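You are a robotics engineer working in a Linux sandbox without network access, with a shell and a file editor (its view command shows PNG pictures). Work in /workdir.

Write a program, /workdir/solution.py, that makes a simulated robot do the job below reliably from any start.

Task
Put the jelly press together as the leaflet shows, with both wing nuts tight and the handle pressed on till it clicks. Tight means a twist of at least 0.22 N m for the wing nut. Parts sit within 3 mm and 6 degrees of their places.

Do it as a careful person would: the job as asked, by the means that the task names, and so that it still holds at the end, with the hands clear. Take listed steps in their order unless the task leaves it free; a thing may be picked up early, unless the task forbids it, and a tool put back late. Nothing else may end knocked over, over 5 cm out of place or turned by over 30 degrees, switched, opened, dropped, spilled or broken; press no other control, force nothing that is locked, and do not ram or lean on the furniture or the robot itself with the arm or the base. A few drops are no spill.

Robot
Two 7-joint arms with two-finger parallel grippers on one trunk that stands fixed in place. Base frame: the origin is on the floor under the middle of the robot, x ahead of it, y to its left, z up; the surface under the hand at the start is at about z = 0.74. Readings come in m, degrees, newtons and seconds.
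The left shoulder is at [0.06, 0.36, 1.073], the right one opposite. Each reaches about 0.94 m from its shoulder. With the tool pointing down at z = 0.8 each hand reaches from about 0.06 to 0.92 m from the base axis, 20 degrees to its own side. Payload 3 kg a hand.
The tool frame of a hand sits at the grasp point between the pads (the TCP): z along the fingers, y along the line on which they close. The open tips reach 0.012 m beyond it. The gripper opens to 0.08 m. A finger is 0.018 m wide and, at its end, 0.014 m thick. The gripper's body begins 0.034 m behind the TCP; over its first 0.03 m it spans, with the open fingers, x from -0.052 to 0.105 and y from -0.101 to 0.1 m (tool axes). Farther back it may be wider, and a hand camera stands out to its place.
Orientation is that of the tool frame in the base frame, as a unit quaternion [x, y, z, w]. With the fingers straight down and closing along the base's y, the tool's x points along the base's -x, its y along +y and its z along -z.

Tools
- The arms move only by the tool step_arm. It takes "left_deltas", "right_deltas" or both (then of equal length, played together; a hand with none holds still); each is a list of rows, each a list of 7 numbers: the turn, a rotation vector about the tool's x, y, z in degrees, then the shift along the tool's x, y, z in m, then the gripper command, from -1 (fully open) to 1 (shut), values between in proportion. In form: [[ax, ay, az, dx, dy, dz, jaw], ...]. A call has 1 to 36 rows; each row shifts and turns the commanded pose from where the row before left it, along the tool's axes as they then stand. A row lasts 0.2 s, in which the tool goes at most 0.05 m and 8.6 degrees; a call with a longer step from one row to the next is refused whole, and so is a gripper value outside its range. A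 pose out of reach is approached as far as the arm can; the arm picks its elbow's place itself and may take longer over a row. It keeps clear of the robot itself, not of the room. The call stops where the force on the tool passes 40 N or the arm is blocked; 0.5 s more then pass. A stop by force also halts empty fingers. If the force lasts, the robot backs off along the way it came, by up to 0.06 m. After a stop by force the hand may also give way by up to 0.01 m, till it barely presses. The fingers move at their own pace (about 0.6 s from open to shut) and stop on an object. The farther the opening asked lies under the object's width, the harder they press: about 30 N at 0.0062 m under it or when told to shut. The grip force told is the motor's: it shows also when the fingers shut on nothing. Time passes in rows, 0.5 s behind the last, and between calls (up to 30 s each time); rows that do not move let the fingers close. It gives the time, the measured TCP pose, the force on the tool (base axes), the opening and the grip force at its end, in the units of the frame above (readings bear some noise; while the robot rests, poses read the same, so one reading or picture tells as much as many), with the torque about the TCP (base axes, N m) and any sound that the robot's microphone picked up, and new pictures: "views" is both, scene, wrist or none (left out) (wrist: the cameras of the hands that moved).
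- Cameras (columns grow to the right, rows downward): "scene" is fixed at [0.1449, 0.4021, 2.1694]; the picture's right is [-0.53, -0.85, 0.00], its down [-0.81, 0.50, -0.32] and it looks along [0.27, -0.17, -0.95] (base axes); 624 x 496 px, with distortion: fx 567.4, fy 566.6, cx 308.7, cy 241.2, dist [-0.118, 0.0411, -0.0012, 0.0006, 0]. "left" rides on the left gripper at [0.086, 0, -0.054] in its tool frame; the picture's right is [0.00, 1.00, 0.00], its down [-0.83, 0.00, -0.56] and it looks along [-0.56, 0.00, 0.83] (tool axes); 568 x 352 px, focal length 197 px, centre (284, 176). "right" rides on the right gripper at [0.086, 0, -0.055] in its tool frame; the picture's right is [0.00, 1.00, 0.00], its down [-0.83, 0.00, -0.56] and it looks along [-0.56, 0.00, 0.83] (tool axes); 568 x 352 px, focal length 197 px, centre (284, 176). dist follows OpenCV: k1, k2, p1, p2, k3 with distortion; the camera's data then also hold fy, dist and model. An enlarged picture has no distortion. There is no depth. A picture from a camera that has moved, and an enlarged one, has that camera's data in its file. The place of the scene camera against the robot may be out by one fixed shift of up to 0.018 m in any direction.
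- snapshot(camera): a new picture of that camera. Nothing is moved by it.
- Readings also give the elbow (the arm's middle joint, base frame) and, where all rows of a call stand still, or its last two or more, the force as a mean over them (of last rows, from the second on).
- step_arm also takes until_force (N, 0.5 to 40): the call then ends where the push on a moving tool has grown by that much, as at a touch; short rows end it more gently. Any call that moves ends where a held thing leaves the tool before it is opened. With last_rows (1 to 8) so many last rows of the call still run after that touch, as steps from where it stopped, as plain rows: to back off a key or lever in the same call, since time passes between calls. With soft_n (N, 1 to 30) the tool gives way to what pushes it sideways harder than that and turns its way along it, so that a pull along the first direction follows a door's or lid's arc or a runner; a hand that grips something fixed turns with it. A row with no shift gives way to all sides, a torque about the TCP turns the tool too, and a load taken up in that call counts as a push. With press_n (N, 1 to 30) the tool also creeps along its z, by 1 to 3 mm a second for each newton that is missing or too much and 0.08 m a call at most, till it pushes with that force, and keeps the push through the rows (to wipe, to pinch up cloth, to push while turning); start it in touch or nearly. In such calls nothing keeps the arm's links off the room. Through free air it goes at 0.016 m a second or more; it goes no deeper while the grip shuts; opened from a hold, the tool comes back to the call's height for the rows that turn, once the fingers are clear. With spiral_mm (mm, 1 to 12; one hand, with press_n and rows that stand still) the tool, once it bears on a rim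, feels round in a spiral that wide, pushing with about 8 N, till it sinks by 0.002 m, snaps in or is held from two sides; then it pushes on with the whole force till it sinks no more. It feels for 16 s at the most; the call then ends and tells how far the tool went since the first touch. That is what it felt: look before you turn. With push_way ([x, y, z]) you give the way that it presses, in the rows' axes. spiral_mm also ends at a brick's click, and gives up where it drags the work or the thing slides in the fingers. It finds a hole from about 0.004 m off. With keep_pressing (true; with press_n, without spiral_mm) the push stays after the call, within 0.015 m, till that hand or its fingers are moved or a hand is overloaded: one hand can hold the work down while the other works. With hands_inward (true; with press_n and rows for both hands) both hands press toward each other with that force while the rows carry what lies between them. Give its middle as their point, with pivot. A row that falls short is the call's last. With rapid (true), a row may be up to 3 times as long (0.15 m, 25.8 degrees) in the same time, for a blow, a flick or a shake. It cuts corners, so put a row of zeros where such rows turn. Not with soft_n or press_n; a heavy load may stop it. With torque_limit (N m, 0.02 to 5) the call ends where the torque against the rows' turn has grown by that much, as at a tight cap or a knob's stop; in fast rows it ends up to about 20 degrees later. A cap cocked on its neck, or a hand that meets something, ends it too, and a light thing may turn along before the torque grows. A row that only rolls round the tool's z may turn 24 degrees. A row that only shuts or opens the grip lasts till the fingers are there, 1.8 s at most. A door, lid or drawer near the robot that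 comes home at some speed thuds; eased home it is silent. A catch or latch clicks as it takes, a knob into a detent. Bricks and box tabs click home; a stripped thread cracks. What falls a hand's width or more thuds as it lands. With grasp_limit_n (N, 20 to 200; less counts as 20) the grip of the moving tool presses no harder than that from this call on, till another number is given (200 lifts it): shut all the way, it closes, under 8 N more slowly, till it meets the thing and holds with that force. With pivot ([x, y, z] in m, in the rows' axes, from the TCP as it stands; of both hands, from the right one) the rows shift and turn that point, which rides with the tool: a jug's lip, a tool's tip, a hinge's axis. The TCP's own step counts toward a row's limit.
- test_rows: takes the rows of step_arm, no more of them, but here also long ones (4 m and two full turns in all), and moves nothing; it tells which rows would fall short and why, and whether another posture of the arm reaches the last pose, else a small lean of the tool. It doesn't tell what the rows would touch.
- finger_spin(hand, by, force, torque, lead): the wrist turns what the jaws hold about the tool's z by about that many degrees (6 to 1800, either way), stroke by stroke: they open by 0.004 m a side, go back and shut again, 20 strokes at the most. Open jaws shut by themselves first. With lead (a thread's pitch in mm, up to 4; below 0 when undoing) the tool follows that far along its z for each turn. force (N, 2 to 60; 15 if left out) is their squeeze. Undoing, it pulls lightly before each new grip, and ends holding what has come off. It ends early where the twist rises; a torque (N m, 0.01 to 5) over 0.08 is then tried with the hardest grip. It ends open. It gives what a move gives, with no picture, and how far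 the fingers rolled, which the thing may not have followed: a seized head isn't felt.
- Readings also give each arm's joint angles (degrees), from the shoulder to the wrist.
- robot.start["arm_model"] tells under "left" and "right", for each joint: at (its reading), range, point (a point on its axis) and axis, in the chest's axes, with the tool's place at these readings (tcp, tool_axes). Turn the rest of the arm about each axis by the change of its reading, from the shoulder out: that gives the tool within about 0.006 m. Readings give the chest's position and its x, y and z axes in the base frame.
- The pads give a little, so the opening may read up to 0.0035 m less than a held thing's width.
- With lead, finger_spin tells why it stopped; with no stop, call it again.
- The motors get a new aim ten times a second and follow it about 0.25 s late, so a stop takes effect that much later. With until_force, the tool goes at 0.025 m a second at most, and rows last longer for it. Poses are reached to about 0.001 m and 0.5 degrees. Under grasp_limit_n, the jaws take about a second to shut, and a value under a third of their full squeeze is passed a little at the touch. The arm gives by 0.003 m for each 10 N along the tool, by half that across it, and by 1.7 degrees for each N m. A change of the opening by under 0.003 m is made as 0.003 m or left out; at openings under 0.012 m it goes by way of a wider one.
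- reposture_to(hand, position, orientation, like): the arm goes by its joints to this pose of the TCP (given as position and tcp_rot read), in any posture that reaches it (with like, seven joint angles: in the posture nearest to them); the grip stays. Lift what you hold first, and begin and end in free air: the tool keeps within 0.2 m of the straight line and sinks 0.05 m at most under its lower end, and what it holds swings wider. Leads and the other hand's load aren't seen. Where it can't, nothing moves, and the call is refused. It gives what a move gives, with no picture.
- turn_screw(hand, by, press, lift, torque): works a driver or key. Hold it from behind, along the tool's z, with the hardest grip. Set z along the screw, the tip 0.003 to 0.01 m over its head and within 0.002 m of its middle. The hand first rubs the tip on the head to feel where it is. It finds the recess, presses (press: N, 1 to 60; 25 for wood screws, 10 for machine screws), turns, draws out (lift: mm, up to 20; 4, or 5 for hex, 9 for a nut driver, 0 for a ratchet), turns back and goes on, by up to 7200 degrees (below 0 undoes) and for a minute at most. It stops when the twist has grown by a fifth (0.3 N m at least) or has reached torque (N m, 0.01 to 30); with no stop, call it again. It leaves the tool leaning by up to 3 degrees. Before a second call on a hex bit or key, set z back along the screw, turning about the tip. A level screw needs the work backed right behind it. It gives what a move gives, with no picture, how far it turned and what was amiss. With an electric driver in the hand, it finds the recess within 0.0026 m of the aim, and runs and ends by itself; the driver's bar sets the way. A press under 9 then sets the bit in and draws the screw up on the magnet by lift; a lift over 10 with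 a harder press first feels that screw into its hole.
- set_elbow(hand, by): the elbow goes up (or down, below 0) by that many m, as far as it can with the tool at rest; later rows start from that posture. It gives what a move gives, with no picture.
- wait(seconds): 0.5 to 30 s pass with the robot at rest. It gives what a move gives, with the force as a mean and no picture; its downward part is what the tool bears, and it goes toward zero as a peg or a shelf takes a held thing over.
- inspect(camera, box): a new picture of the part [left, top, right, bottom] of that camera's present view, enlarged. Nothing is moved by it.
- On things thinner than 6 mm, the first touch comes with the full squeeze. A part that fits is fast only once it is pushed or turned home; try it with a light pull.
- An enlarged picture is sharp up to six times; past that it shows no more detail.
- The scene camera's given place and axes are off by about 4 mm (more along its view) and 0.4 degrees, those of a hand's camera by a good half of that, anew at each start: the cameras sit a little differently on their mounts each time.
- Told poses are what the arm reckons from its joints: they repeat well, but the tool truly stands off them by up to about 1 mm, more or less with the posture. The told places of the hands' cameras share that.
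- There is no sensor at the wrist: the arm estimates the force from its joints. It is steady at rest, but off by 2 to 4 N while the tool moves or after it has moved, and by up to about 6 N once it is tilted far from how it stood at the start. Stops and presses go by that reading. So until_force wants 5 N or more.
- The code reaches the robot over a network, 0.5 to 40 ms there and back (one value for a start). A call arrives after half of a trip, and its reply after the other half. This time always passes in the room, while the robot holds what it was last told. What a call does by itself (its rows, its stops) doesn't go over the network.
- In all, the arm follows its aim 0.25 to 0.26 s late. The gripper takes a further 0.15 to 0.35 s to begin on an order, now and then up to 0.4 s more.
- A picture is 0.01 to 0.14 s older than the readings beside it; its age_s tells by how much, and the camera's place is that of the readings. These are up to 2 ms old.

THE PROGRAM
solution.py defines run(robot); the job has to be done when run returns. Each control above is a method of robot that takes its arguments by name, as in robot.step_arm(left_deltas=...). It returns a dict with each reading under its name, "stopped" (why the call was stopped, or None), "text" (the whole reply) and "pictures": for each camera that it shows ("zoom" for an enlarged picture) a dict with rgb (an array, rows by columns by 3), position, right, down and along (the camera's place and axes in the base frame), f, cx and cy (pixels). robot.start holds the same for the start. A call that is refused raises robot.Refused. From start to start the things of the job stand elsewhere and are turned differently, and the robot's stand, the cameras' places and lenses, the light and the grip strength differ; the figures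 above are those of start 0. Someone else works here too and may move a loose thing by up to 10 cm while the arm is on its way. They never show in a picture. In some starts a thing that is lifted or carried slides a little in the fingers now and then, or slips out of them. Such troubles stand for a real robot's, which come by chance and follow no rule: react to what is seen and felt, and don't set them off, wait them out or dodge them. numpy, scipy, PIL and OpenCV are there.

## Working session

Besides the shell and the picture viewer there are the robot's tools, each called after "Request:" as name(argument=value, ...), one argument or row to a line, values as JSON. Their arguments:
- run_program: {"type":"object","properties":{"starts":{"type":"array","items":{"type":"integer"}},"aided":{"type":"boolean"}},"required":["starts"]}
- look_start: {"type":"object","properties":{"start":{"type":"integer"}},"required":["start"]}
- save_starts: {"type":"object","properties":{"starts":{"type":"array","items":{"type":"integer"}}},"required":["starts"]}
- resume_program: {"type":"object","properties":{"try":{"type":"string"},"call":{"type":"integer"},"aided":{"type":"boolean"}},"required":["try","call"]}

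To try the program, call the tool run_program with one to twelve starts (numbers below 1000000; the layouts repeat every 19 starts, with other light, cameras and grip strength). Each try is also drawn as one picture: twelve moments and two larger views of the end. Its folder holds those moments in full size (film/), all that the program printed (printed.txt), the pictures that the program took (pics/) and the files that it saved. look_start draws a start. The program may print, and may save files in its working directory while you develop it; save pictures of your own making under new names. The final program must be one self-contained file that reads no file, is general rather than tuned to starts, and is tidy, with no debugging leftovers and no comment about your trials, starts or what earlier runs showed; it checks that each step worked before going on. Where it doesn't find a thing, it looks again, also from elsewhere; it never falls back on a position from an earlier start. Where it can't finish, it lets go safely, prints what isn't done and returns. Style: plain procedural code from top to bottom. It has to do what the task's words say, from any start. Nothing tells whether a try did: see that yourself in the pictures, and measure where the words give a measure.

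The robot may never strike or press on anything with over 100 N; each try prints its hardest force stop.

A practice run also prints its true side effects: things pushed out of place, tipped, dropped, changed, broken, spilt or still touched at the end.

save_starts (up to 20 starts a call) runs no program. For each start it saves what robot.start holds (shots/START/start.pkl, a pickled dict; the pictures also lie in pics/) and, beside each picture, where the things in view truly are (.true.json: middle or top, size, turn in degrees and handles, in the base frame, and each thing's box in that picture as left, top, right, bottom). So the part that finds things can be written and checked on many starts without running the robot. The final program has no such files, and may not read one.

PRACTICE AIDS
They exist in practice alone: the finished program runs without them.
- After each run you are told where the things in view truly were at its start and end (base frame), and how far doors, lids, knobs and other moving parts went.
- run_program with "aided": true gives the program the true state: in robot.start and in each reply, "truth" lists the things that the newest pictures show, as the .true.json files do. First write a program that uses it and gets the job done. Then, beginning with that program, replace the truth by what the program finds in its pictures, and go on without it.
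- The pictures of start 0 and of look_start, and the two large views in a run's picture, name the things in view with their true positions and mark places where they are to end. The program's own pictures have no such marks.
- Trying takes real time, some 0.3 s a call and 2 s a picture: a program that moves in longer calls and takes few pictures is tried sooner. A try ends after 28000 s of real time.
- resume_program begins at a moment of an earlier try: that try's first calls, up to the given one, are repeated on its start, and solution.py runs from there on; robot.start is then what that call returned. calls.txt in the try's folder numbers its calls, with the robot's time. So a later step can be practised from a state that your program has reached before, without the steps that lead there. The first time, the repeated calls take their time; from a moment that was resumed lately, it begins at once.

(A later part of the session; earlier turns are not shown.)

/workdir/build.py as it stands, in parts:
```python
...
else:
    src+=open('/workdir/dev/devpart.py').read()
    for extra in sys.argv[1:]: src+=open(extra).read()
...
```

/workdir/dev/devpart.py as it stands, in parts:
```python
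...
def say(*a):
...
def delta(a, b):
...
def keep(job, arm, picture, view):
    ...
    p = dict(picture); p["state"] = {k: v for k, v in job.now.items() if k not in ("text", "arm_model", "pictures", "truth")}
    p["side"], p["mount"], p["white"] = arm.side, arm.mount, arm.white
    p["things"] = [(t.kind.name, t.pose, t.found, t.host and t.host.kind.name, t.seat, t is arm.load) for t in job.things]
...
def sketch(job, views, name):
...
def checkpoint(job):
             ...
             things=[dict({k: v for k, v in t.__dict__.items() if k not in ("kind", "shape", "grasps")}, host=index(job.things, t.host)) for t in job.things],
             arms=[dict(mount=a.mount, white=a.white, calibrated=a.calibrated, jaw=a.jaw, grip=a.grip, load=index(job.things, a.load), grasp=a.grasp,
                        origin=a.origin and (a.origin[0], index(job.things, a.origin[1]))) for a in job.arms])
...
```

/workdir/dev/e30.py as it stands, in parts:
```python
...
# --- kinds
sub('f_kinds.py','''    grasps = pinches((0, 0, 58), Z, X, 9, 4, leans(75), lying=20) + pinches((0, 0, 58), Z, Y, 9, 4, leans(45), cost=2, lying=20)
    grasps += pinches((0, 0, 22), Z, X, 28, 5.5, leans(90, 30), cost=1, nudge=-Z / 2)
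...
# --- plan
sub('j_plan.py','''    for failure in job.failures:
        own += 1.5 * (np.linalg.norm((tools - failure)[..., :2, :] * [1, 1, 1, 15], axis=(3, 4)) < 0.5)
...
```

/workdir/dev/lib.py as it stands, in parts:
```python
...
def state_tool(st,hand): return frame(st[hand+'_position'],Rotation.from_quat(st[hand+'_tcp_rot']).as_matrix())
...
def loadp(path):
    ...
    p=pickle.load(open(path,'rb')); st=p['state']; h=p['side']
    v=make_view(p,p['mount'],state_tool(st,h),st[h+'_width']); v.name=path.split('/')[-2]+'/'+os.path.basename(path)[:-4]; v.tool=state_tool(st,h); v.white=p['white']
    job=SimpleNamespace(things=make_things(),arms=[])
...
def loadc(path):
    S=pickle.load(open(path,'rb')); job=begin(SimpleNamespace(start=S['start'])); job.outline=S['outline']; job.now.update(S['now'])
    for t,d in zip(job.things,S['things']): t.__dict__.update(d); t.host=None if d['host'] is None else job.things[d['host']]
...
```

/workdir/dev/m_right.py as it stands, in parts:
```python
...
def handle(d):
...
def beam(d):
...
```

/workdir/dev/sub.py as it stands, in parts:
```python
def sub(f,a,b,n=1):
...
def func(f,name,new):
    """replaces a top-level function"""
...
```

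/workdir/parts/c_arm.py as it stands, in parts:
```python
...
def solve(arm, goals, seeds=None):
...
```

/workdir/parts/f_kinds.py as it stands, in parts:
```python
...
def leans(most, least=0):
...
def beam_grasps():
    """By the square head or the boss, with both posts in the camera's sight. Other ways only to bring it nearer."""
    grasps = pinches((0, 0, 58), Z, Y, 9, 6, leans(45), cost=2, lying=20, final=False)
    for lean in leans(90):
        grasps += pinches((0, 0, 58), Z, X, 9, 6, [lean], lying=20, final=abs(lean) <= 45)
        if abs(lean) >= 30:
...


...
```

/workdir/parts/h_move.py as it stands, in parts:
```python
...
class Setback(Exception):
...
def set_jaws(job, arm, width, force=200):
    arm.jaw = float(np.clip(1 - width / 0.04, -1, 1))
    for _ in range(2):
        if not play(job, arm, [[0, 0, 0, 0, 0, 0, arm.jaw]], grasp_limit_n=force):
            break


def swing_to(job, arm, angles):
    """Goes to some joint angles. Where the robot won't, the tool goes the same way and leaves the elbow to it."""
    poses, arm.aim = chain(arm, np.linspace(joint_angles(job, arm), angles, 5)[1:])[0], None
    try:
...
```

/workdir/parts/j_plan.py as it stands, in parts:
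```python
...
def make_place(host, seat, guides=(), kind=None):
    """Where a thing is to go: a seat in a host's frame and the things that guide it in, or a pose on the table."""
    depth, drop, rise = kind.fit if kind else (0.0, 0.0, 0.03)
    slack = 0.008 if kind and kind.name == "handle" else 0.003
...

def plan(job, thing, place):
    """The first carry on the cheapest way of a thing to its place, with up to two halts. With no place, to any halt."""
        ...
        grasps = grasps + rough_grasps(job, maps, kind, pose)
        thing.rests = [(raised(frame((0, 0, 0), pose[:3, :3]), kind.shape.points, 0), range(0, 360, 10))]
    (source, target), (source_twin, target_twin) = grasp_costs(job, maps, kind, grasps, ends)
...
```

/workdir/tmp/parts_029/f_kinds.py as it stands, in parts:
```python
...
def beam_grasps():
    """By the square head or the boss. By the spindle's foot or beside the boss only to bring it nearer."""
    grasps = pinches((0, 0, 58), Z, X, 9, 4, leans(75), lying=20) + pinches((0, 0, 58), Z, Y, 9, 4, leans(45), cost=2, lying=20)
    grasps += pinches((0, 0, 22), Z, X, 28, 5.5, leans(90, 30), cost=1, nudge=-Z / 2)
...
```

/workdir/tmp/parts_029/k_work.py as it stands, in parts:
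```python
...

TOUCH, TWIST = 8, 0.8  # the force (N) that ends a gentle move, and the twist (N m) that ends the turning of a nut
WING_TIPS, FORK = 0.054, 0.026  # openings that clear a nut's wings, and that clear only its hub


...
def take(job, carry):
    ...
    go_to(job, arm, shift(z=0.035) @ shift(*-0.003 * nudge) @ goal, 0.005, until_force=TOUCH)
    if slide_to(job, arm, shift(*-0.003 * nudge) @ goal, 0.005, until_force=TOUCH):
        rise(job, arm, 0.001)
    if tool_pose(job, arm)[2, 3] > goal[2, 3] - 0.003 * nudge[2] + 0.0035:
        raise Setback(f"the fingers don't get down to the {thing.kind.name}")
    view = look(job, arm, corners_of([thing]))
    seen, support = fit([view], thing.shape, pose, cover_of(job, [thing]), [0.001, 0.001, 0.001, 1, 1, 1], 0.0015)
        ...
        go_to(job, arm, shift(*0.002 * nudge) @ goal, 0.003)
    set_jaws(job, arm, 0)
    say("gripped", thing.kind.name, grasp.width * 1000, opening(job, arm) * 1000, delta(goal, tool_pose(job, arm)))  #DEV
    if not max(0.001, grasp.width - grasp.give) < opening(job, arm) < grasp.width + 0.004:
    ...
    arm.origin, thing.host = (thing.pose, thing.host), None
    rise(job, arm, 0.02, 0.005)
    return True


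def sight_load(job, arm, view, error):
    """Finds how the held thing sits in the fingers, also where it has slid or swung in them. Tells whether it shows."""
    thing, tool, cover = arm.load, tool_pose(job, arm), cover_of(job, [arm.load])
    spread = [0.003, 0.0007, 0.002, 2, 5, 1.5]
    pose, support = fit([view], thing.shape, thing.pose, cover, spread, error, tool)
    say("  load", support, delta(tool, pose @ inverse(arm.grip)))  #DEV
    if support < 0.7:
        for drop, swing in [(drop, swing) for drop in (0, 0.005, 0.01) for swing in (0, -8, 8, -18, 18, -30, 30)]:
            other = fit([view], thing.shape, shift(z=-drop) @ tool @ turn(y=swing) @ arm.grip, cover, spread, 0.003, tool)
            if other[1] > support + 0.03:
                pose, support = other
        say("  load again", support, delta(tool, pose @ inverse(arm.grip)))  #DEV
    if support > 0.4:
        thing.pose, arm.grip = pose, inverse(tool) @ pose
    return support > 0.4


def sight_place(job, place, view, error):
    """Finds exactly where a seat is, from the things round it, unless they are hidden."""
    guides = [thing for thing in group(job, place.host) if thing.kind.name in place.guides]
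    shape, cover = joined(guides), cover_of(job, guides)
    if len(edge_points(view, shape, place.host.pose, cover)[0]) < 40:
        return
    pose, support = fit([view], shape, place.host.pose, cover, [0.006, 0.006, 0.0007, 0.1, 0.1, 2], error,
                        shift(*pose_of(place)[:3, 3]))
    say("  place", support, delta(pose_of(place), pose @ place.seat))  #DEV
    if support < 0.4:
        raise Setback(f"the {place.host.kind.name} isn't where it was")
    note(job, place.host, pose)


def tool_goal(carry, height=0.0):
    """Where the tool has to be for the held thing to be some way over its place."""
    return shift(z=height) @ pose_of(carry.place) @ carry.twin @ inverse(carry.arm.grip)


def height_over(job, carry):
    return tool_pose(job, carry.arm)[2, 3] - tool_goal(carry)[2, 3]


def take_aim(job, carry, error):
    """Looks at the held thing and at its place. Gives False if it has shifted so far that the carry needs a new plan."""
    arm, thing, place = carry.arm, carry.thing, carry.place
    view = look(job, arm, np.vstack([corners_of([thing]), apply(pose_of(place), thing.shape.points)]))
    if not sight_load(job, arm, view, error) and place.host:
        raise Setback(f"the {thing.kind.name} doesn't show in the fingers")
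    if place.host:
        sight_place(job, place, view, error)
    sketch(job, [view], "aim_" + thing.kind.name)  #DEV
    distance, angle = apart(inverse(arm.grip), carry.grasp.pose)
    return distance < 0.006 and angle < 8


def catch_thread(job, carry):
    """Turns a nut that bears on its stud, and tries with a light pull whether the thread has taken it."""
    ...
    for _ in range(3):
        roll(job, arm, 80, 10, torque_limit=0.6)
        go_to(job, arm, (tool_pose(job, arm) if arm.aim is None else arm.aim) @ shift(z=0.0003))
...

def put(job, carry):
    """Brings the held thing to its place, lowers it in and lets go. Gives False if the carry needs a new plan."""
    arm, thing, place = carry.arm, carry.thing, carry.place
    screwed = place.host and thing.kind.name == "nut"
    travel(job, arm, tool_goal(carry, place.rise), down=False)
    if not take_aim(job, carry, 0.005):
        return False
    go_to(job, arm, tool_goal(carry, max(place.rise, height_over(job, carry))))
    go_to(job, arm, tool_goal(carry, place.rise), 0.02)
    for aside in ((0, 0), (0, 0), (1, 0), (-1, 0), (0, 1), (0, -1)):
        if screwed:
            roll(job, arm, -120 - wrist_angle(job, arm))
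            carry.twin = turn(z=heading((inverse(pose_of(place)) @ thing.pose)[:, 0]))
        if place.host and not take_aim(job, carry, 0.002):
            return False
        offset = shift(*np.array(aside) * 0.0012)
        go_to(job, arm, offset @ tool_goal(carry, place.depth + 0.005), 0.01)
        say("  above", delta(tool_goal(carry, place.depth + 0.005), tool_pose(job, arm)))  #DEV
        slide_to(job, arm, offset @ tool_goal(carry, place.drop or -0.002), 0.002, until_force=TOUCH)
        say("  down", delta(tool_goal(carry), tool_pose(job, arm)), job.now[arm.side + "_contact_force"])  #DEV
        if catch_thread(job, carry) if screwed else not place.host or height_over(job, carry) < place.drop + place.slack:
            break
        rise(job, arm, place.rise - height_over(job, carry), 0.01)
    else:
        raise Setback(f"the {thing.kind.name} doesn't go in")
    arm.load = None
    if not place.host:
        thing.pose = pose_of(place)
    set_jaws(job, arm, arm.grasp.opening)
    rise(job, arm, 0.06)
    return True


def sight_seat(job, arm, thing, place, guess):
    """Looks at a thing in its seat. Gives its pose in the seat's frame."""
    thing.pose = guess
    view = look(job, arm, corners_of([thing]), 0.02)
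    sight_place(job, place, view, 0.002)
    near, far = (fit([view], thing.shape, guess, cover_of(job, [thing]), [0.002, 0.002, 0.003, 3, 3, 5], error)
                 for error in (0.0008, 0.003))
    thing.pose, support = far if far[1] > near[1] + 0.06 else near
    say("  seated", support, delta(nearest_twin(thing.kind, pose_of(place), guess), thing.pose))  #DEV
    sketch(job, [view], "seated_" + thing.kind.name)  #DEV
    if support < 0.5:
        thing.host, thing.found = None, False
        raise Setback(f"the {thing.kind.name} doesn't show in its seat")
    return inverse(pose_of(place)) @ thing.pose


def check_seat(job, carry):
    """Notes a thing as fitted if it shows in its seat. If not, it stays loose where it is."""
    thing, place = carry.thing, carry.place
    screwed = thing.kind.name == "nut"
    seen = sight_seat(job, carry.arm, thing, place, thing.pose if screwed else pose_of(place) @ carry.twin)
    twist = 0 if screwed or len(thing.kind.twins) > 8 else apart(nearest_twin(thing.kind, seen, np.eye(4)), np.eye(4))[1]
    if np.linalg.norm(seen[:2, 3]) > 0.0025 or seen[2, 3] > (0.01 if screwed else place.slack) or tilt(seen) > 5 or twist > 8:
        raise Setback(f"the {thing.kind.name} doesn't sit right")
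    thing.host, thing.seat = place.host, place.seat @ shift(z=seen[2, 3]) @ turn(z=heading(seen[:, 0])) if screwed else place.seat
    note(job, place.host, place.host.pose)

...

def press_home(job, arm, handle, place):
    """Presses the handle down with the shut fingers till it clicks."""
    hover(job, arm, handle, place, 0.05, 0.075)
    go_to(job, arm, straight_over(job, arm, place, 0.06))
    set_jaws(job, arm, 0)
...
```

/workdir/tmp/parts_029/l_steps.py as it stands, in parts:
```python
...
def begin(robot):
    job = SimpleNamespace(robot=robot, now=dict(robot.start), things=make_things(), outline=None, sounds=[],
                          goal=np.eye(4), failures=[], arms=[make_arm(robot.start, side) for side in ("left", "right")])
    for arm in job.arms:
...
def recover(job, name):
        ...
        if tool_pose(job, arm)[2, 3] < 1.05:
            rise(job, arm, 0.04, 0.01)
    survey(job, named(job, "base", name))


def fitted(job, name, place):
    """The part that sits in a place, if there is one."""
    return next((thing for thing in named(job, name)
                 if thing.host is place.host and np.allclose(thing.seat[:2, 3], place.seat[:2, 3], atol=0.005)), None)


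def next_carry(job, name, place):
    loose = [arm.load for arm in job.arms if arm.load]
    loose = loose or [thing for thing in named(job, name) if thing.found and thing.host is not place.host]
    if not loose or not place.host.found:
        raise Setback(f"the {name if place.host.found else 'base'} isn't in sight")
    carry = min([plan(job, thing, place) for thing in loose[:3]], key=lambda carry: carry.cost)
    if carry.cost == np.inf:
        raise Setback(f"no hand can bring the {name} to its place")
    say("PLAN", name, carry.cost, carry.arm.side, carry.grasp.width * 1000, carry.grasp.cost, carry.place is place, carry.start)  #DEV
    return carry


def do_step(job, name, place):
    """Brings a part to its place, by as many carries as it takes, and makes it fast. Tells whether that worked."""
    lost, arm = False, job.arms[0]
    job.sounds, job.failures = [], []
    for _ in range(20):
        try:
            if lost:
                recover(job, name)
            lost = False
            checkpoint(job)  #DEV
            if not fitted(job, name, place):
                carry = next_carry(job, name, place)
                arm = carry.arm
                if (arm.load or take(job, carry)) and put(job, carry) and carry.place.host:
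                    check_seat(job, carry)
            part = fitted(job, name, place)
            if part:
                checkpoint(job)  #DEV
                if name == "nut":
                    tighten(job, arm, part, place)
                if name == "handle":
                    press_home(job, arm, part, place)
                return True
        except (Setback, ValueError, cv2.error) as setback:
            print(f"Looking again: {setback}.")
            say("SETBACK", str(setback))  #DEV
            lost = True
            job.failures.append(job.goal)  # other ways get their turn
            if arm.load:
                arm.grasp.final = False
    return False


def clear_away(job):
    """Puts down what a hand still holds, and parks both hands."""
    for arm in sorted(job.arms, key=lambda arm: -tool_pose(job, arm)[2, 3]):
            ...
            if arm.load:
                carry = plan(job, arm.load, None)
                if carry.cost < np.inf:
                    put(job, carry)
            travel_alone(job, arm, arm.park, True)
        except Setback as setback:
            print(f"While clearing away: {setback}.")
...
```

```bash
cd /workdir/dev && cat > e31.py <<'E'
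from sub import *
sub('f_kinds.py','Z, Y, 9, 6, leans(45)','Z, Y, 9, 4, leans(45)')
sub('f_kinds.py','Z, X, 9, 6, [lean]','Z, X, 9, 4, [lean]')
sub('k_work.py','''TOUCH, TWIST = 8, 0.8  # the force (N) that ends a gentle move, and the twist (N m) that ends the turning of a nut
WING_TIPS, FORK = 0.054, 0.026  # openings that clear a nut's wings, and that clear only its hub
''','''TOUCH, TWIST = 8, 0.45  # the force (N) that ends a gentle move, and the twist (N m) that ends the turning of a nut
WING_TIPS, FORK = 0.054, 0.026  # openings that clear a nut's wings, and that clear only its hub
PRIED = 8  # the force (N) with which the wings pry at that fork under a twist of 0.3 N m or more
PITCH = 0.00125
''')
sub('k_work.py','''    if slide_to(job, arm, shift(*-0.003 * nudge) @ goal, 0.005, until_force=TOUCH):
        rise(job, arm, 0.001)
    if tool_pose(job, arm)[2, 3] > goal[2, 3] - 0.003 * nudge[2] + 0.0035:
        raise Setback(f"the fingers don't get down to the {thing.kind.name}")
''','''    for _ in range(2):
        if slide_to(job, arm, shift(*-0.003 * nudge) @ goal, 0.005, until_force=TOUCH):
            rise(job, arm, 0.0005)
        if tool_pose(job, arm)[2, 3] < goal[2, 3] - 0.003 * nudge[2] + 0.0035:
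            break
    else:
        raise Setback(f"the fingers don't get down to the {thing.kind.name}")
''')
sub('k_work.py','''    set_jaws(job, arm, 0)
    say("gripped"''','''    set_jaws(job, arm, 0, 20 if thing.kind.name == "nut" and not grasp.final else 200)  # a hard pinch can shoot a nut away
    say("gripped"''')
sub('k_work.py','''    rise(job, arm, 0.02, 0.005)
    return True
''','''    if slide_to(job, arm, shift(z=0.02) @ tool_pose(job, arm), 0.005, until_force=20):
        arm.load = None
        thing.pose, thing.host = arm.origin
        set_jaws(job, arm, grasp.opening)
        raise Setback(f"the {thing.kind.name} doesn't come along")
    return True
''')
func('k_work.py','sight_load','''
def sight_load(job, arm, view, error):
    """Finds how the held thing sits in the fingers, also where it has slid or swung in them. Tells whether it shows."""
    thing, tool, cover = arm.load, tool_pose(job, arm), cover_of(job, [arm.load])
    spread = [0.003, 0.0007, 0.002, 2, 5, 1.5]
    pose, support = fit([view], thing.shape, thing.pose, cover, spread, error, tool)
    say("  load", support, delta(tool, pose @ inverse(arm.grip)))  #DEV
    slides = [shift(x, 0, z) for x in (-0.003, 0, 0.003) for z in (0, 0.003, 0.006) if support < 0.85]
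    slides += [shift(z=z) @ turn(y=swing) for z in (0, 0.005, 0.01) for swing in (0, -8, 8, -18, 18, -30, 30) if support < 0.7]
    for moved in slides:
        other = fit([view], thing.shape, tool @ moved @ arm.grip, cover, spread, 0.002, tool)
        if other[1] > support + 0.04:
            pose, support = other
            say("  load again", support, delta(tool, pose @ inverse(arm.grip)))  #DEV
    if support > 0.4:
        thing.pose, arm.grip = pose, inverse(tool) @ pose
    return support > 0.4
''')
func('k_work.py','sight_place','''
def sight_place(job, place, view, error):
    """Finds exactly where a seat is, from the things round it. Tells whether they are in sight."""
    guides = [thing for thing in group(job, place.host) if thing.kind.name in place.guides]
    shape, cover = joined(guides), cover_of(job, guides)
    if len(edge_points(view, shape, place.host.pose, cover)[0]) < 40:
        return False
    pose, support = None, 0.0
    for reach in (error, 0.001, 0.008):
        other = fit([view], shape, place.host.pose, cover, [0.006, 0.006, 0.0007, 0.1, 0.1, 2], reach, shift(*pose_of(place)[:3, 3]))
        say("  place", other[1], delta(pose_of(place), other[0] @ place.seat))  #DEV
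        if other[1] > support + 0.04:
            pose, support = other
        if support > SHARP:
            break
    if support < 0.4:
        raise Setback(f"the {place.host.kind.name} isn't where it was")
    note(job, place.host, pose)
    return True


def find_pivot(job, arm, place):
    """Finds how far the fingers sit off the axis round which the hand rolls, from two looks at a seat half a turn apart."""
    axes, spots = [], []
    for angle in (60, -120):
        roll(job, arm, angle - wrist_angle(job, arm))
        if not sight_place(job, place, look(job, arm, pose_of(place)[None, :3, 3], 0.05), 0.004):
            return
        axes.append(tool_pose(job, arm)[:2, :2])
        spots.append(pose_of(place)[:2, 3])
    offset = np.linalg.solve(axes[0] - axes[1], spots[0] - spots[1])
    say("  pivot", -offset * 1000)  #DEV
    if np.linalg.norm(offset) < 0.004:
        arm.pivot, arm.aim = np.append(-offset, 0), None
''')
func('k_work.py','take_aim','''
def take_aim(job, carry, error):
    """Looks at the held thing and at its place. Gives False if it has shifted so far that the carry needs a new plan."""
    arm, thing, place = carry.arm, carry.thing, carry.place
    view = look(job, arm, np.vstack([corners_of([thing]), apply(pose_of(place), thing.shape.points)]))
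    if not sight_load(job, arm, view, error) and place.host:
        raise Setback(f"the {thing.kind.name} doesn't show in the fingers")
    near = height_over(job, carry) < place.rise + 0.005
    if place.host and not sight_place(job, place, view, error) and near and not sight_place(job, place, look(job, arm), error):
        raise Setback(f"the seat of the {thing.kind.name} is hidden")
    sketch(job, [view], "aim_" + thing.kind.name)  #DEV
    distance, angle = apart(inverse(arm.grip), carry.grasp.pose)
    return distance < 0.006 and angle < 8
''')
sub('k_work.py','roll(job, arm, 80, 10, torque_limit=0.6)','roll(job, arm, 80, torque_limit=0.6)')
func('k_work.py','put','''
def put(job, carry):
    """Brings the held thing to its place, lowers it in and lets go. Gives False if the carry needs a new plan."""
    arm, thing, place = carry.arm, carry.thing, carry.place
    screwed = place.host and thing.kind.name == "nut"
    travel(job, arm, tool_goal(carry, place.rise), down=False)
    if not take_aim(job, carry, 0.005):
        return False
    go_to(job, arm, tool_goal(carry, max(place.rise, height_over(job, carry))))
    go_to(job, arm, tool_goal(carry, place.rise), 0.02)
    if screwed and not arm.pivot.any():
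        find_pivot(job, arm, place)
    for aside in ((0, 0), (0, 0), (1, 0), (-1, 0), (0, 1), (0, -1)):
        if screwed:
            roll(job, arm, -120 - wrist_angle(job, arm))
            carry.twin = turn(z=heading((inverse(pose_of(place)) @ thing.pose)[:, 0]))
        if place.host and not take_aim(job, carry, 0.002):
            return False
        offset = shift(*np.array(aside) * 0.0012)
        go_to(job, arm, offset @ tool_goal(carry, place.depth + 0.005), 0.01)
        say("  above", delta(tool_goal(carry, place.depth + 0.005), tool_pose(job, arm)))  #DEV
        touched = slide_to(job, arm, offset @ tool_goal(carry, place.drop), 0.002, until_force=TOUCH)
        say("  down", delta(tool_goal(carry), tool_pose(job, arm)), job.now[arm.side + "_contact_force"])  #DEV
        if catch_thread(job, carry) if screwed else not place.host or height_over(job, carry) < max(0, place.drop) + place.slack:
            break
        rise(job, arm, place.rise - height_over(job, carry), 0.01)
    else:
        raise Setback(f"the {thing.kind.name} doesn't go in")
    arm.load = None
    if screwed:
        settle(job, thing, place)
    if not place.host:
        thing.pose = pose_of(place)
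        if touched:
            rise(job, arm, 0.001)
    set_jaws(job, arm, arm.grasp.opening)
    rise(job, arm, 0.06)
    return True


def settle(job, thing, place):
    """Notes a thing as fitted. A nut or the handle keeps the height and the turn at which it is."""
    seen = inverse(pose_of(place)) @ thing.pose
    thing.host, thing.seat = place.host, place.seat
    if thing.kind.name in FASTENERS:
        thing.seat = place.seat @ shift(z=max(0, seen[2, 3])) @ turn(z=heading(seen[:, 0]))
    note(job, place.host, place.host.pose)
''')
sub('k_work.py','place.drop), 0.002, until_force=TOUCH)','place.drop or -0.002), 0.002, until_force=TOUCH)')
sub('k_work.py','max(0, place.drop) + place.slack','place.drop + place.slack')
sub('k_work.py','PITCH = 0.00125\n','PITCH = 0.00125\nFASTENERS = "nut", "handle"\n')
sub('j_plan.py','(0.0, 0.0, 0.03)','(0.0, 0.0005, 0.03)')
func('k_work.py','sight_seat','''
def sight_seat(job, arm, thing, place, guess):
    """Looks at a thing in its seat. Gives its pose in the seat's frame."""
    thing.pose, guess = guess, inverse(place.host.pose) @ guess
    view = look(job, arm, corners_of([thing]), 0.03)
    sight_place(job, place, view, 0.002)
    guess, cover, spread = place.host.pose @ guess, cover_of(job, [thing]), [0.002, 0.002, 0.003, 3, 3, 5]
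    thing.pose, support = fit([view], thing.shape, guess, cover, spread, 0.0008)
    others = [guess]
    if thing.kind.name == "nut" and support < SHARP:
        others += [pose_of(place) @ shift(z=z) @ turn(z=yaw) for z in (0, 0.005) for yaw in range(0, 180, 20)]
    for pose in others:
        other = fit([view], thing.shape, pose, cover, spread, 0.003)
        if other[1] > support + 0.06:
            thing.pose, support = other
    say("  seated", support, delta(nearest_twin(thing.kind, pose_of(place), guess), thing.pose))  #DEV
    sketch(job, [view], "seated_" + thing.kind.name)  #DEV
    if support < 0.5:
        thing.host, thing.found = None, False
        raise Setback(f"the {thing.kind.name} doesn't show in its seat")
    return inverse(pose_of(place)) @ thing.pose
''')
func('k_work.py','check_seat','''
def check_seat(job, carry):
    """Notes a thing as fitted if it shows in its seat. If not, it stays loose where it is."""
    thing, place = carry.thing, carry.place
    seen = sight_seat(job, carry.arm, thing, place, pose_of(place) @ carry.twin)
    twist = 0 if len(thing.kind.twins) > 8 else apart(nearest_twin(thing.kind, seen, np.eye(4)), np.eye(4))[1]
    if np.linalg.norm(seen[:2, 3]) > 0.0025 or seen[2, 3] > place.slack or tilt(seen) > 5 or twist > 8:
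        raise Setback(f"the {thing.kind.name} doesn't sit right")
    settle(job, thing, place)
''')
func('k_work.py','hover','''
def hover(job, place, width):
    """Brings an open hand over a place, unless one is there. Gives that arm."""
    point = apply(pose_of(place), [0, 0, 0.075])
    arm = min(job.arms, key=lambda arm: np.linalg.norm(tool_pose(job, arm)[:3, 3] - point))
    if np.linalg.norm(tool_pose(job, arm)[:3, 3] - point) > 0.06:
        arm = min(job.arms, key=lambda arm: np.linalg.norm(arm.shoulder - point))
        travel(job, arm, shift(*point) @ turn(z=heading(point - arm.shoulder)) @ DOWN)
    set_jaws(job, arm, width)
    return arm
''')
func('k_work.py','tighten','''
def turn_down(job, arm, stroke, near):
    """Turns a nut by a stroke of the fork, in small bits if it is near the beam. Tells whether it came tight."""
    while stroke > 5:
        before = tool_pose(job, arm)
        stop = roll(job, arm, min(stroke, 45 if near else stroke), 5 if near else 8.5, torque_limit=TWIST if near else 0.7)
        if stop or grip_force(job, arm) > PRIED / 2:
            pried = 0
            for _ in range(7):
                roll(job, arm, 2.5)
                pried = pried + 1 if grip_force(job, arm) > PRIED else 0
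                if pried == 3:
                    return True
        stroke -= max(5, (heading((inverse(before) @ tool_pose(job, arm))[:, 0]) + 10) % 360 - 10)
    return False


def tighten(job, nut, place):
    """Runs a nut down with the fingers as a fork against its wings, half a turn at a time, till it is tight."""
    arm = hover(job, place, WING_TIPS)
    if not arm.pivot.any():
        find_pivot(job, arm, place)
    height = sight_seat(job, arm, nut, place, nut.pose)[2, 3]
    stroke = wind_back(job, arm, nut.pose)
    go_to(job, arm, straight_over(job, arm, place, 0.053))
    go_to(job, arm, straight_over(job, arm, place, 0.023), 0.005, until_force=TOUCH)
    while True:
        set_jaws(job, arm, FORK, 20)
        tight = turn_down(job, arm, stroke, height < 0.0018)
        height -= PITCH * max(0, stroke - 45) / 360
        wings = tool_pose(job, arm) @ turn(z=-45) @ DOWN
        set_jaws(job, arm, WING_TIPS)
        if tight or height < -0.002:
            break
        stroke = wind_back(job, arm, wings)
    rise(job, arm, 0.04)
    height = sight_seat(job, arm, nut, place, frame(pose_of(place)[:3, 3], wings[:3, :3]))[2, 3]
    settle(job, nut, place)
    if not tight or height > 0.0015:
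        raise Setback("the nut isn't tight")
''')
sub('k_work.py','''def press_home(job, arm, handle, place):''','''def press_home(job, handle, place):''')
sub('k_work.py','''    hover(job, arm, handle, place, 0.05, 0.075)
''','''    arm = hover(job, place, 0.05)
    sight_seat(job, arm, handle, place, handle.pose)
''')
# --- steps
sub('l_steps.py','goal=np.eye(4), failures=[]','goal=(None, None), failures=[]')
sub('l_steps.py','''            rise(job, arm, 0.04, 0.01)
''','''            slide_to(job, arm, shift(z=0.04) @ tool_pose(job, arm), 0.01)
''')
func('l_steps.py','fitted','''
def fitted(job, name, place):
    """The part that sits in a place, if there is one. A nut or the handle that is found there isn't pulled at again."""
    for thing in named(job, name):
        if name in FASTENERS and thing.found and not thing.host and not any(arm.load is thing for arm in job.arms):
            seen = inverse(pose_of(place)) @ thing.pose
            if np.linalg.norm(seen[:2, 3]) < 0.005 and abs(seen[2, 3]) < 0.01 and tilt(seen) < 8 and job.placed is thing:
                settle(job, thing, place)
        if thing.host is place.host and np.allclose(thing.seat[:2, 3], place.seat[:2, 3], atol=0.005):
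            return thing
    return None
'''.replace(' and job.placed is thing',''))
func('l_steps.py','next_carry','''
def next_carry(job, name, place):
    held = [arm.load for arm in job.arms if arm.load]
    loose = held or [thing for thing in named(job, name) if thing.found and thing.host is not place.host]
    if not loose or not place.host.found:
        job.failures += [job.goal] * 2  # a whole survey has failed
        raise Setback(f"the {name if place.host.found else 'base'} isn't in sight")
    carry = min([plan(job, thing, place) for thing in loose[:3]], key=lambda carry: carry.cost)
    if carry.cost == np.inf and held:
        carry = way_down(job, held[0])
    if carry.cost == np.inf:
        raise Setback(f"no hand can bring the {name} to its place")
    say("PLAN", name, carry.cost, carry.arm.side, carry.grasp.width * 1000, carry.grasp.cost, carry.place is place, carry.start)  #DEV
    return carry
''')
sub('j_plan.py','''def plan(job, thing, place):''','''def as_it_is(thing):
    """The rests of a thing that keeps its present slant."""
    return [(raised(frame((0, 0, 0), thing.pose[:3, :3]), thing.shape.points, 0), range(0, 360, 10))]


def plan(job, thing, place):''')
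sub('j_plan.py','thing.rests = [(raised(frame((0, 0, 0), pose[:3, :3]), kind.shape.points, 0), range(0, 360, 10))]','thing.rests = as_it_is(thing)')
open('/workdir/parts/j_plan.py','a').write('''

def way_down(job, thing):
    """A carry of a held thing to any halt, at its present slant if no other is in reach."""
    carry = plan(job, thing, None)
    if carry.cost == np.inf:
        thing.rests = as_it_is(thing)
        carry = plan(job, thing, None)
    return carry
''')
func('l_steps.py','do_step','''
def do_step(job, name, place):
    """Brings a part to its place, by as many carries as it takes, and makes it fast. Tells whether that worked."""
    lost = False
    job.sounds, job.failures = [], []
    for _ in range(24):
        try:
            if lost:
                recover(job, name)
            lost = False
            checkpoint(job)  #DEV
            if not fitted(job, name, place):
                carry = next_carry(job, name, place)
                if (carry.arm.load or take(job, carry)) and put(job, carry) and carry.place.host and not carry.thing.host:
                    check_seat(job, carry)
            part = fitted(job, name, place)
            if part:
                checkpoint(job)  #DEV
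                if name == "nut":
                    tighten(job, part, place)
                if name == "handle":
                    press_home(job, part, place)
                return True
        except job.mishaps as setback:
            print(f"Looking again: {setback}.")
            say("SETBACK", str(setback))  #DEV
            lost = True
            job.failures.append(job.goal)  # other ways get their turn
            for arm in job.arms:
                if arm.load:
                    arm.grasp.final = False
            if len(job.failures) >= 12:
                break
    return False
''')
sub('l_steps.py','outline=None, sounds=[],','outline=None, sounds=[],\n                          mishaps=(Setback, robot.Refused, ValueError, cv2.error),')
sub('l_steps.py','''                carry = plan(job, arm.load, None)
''','''                carry = way_down(job, arm.load)
''')
sub('l_steps.py','except Setback as setback:','except job.mishaps as setback:')
sub('l_steps.py','except (Setback, ValueError, cv2.error) as setback:','except job.mishaps as setback:')
s=open('devpart.py').read()
s=s.replace('''p["side"], p["mount"], p["white"] = arm.side, arm.mount, arm.white''','''p["side"], p["mount"], p["white"], p["pivot"] = arm.side, arm.mount, arm.white, arm.pivot''').replace('dict(mount=a.mount,','dict(mount=a.mount, pivot=a.pivot,')
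open('devpart.py','w').write(s)
s=open('lib.py').read()
s=s.replace("begin(SimpleNamespace(start=","begin(SimpleNamespace(Refused=KeyError,start=").replace("""    v=make_view(p,p['mount'],state_tool(st,h),st[h+'_width']); v.name=path.split('/')[-2]+'/'+os.path.basename(path)[:-4]; v.tool=state_tool(st,h)""","""    T=state_tool(st,h)@shift(*p.get('pivot',(0,0,0)))
    v=make_view(p,p['mount'],T,st[h+'_width']); v.name=path.split('/')[-2]+'/'+os.path.basename(path)[:-4]; v.tool=T""")
open('lib.py','w').write(s)
E
PYTHONPATH=. python e31.py && cd .. && python build.py && cat dev/mkresume.py && grep -n "def " dev/t1[3-9].py | head -20
```

```text
1767 lines
# mkresume.py RUN CALL [START]: embeds the job's state at a call in dev/resume.py
import sys,glob,pickle,base64,zlib,re,numpy as np,os
r=glob.glob('/workdir/runs/'+sys.argv[1]+'*')[0]; call=int(sys.argv[2]); start=int(re.findall(r'start(\d+)',r)[0])
if os.path.exists(f'{r}/c{call:04d}.pkl'): S=pickle.load(open(f'{r}/c{call:04d}.pkl','rb'))
else:
    st=pickle.load(open(f'/workdir/shots/{start}/start.pkl','rb'))
    for c in list(st['pictures']): st['pictures'][c]['rgb']=np.zeros_like(st['pictures'][c]['rgb'])
    P=[pickle.load(open(f,'rb')) for f in sorted(glob.glob(r+'/p0*.pkl')) if int(f[-8:-4])<=call]
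    names=[t[0] for t in P[-1]['things']]
    S=dict(start=st,outline=pickle.load(open(f'/workdir/tmp/lay{start%19}.pkl','rb'))[0],
           things=[dict(pose=t[1],found=t[2],host=names.index(t[3]) if t[3] else None,seat=t[4]) for t in P[-1]['things']],
           arms=[dict(mount=p['mount'],white=p['white'],calibrated=True) for p in ([q for q in P if q['side']==s][-1] for s in('left','right'))])
S['call']=call
open('/workdir/dev/resume.py','w').write('\nSTATE='+repr(base64.b64encode(zlib.compress(pickle.dumps(S))).decode())+'''
def resume(robot):
    import base64,zlib
    S=pickle.loads(zlib.decompress(base64.b64decode(STATE))); COUNT.calls=S['call']; COUNT.start=S['start']
    job=begin(SimpleNamespace(start=S['start'])); job.robot=robot; job.outline=S['outline']
    job.now.update(S.get('now',{})); job.now.update(robot.start)
    if 'now' not in S: job.now.update(robot.wait(seconds=0.5)); COUNT.calls+=1
    for t,d in zip(job.things,S['things']): t.__dict__.update(d); t.host=None if d['host'] is None else job.things[d['host']]
    for a,d in zip(job.arms,S['arms']):
        a.jaw=1-opening(job,a)/0.04; a.__dict__.update(d)
        if a.load is not None: a.load=job.things[a.load]; a.origin=(a.origin[0],None if a.origin[1] is None else job.things[a.origin[1]])
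    return job
def weigh(job,arm,label):
    r=job.robot.wait(seconds=1); COUNT.calls+=1; job.now.update(r); say(label,r[arm.side+'_mean force'],np.array(r[arm.side+'_torque'])*100,'w',opening(job,arm)*1000,'g',r[arm.side+'_grip_force'])
def run(robot):
    assemble(resume(robot))
''')
dev/t16.py:2:def say(*a): pass
dev/t16.py:3:def chainplan(job,t,place,label):
dev/t18.py:3:def say(*a): pass
dev/t18.py:4:def sketch(*a): pass
```

```bash
cd /workdir && ls && wc -l parts/*.py solution.py && ls dev | head -80
```

```text
build.py
dev
parts
pics
runs
shots
solution.py
start0
tmp
   145 parts/a_head.py
   109 parts/b_shapes.py
    65 parts/c_arm.py
   137 parts/d_see.py
   164 parts/e_find.py
   112 parts/f_kinds.py
   101 parts/g_room.py
   118 parts/h_move.py
   157 parts/i_look.py
   168 parts/j_plan.py
   313 parts/k_work.py
   126 parts/l_steps.py
  1767 solution.py
  3482 total
colours.py
colours2.py
devpart.py
e30.py
e31.py
explib.py
fitlib.py
lib.py
m_base.py
m_left.py
m_misc.py
m_pads.py
m_pads2.py
m_pads3.py
m_right.py
mkquick.py
mkresume.py
quick.py
resume.py
sheet.py
show.py
show2.py
slides.py
sub.py
t1.py
t10.py
t11.py
t12.py
t13.py
t14.py
t15.py
t16.py
t17.py
t18.py
t2.py
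t20.py
t21.py
t22.py
t23.py
t24.py
t3.py
t4.py
t5.py
t6.py
t7.py
t8.py
t9.py
x_go.py
x_nut.py
x_nut2.py
x_nut3.py
x_nut4.py
x_nut5.py
x_nut6.py
x_pan.py
x_refuse.py
x_survey.py
```

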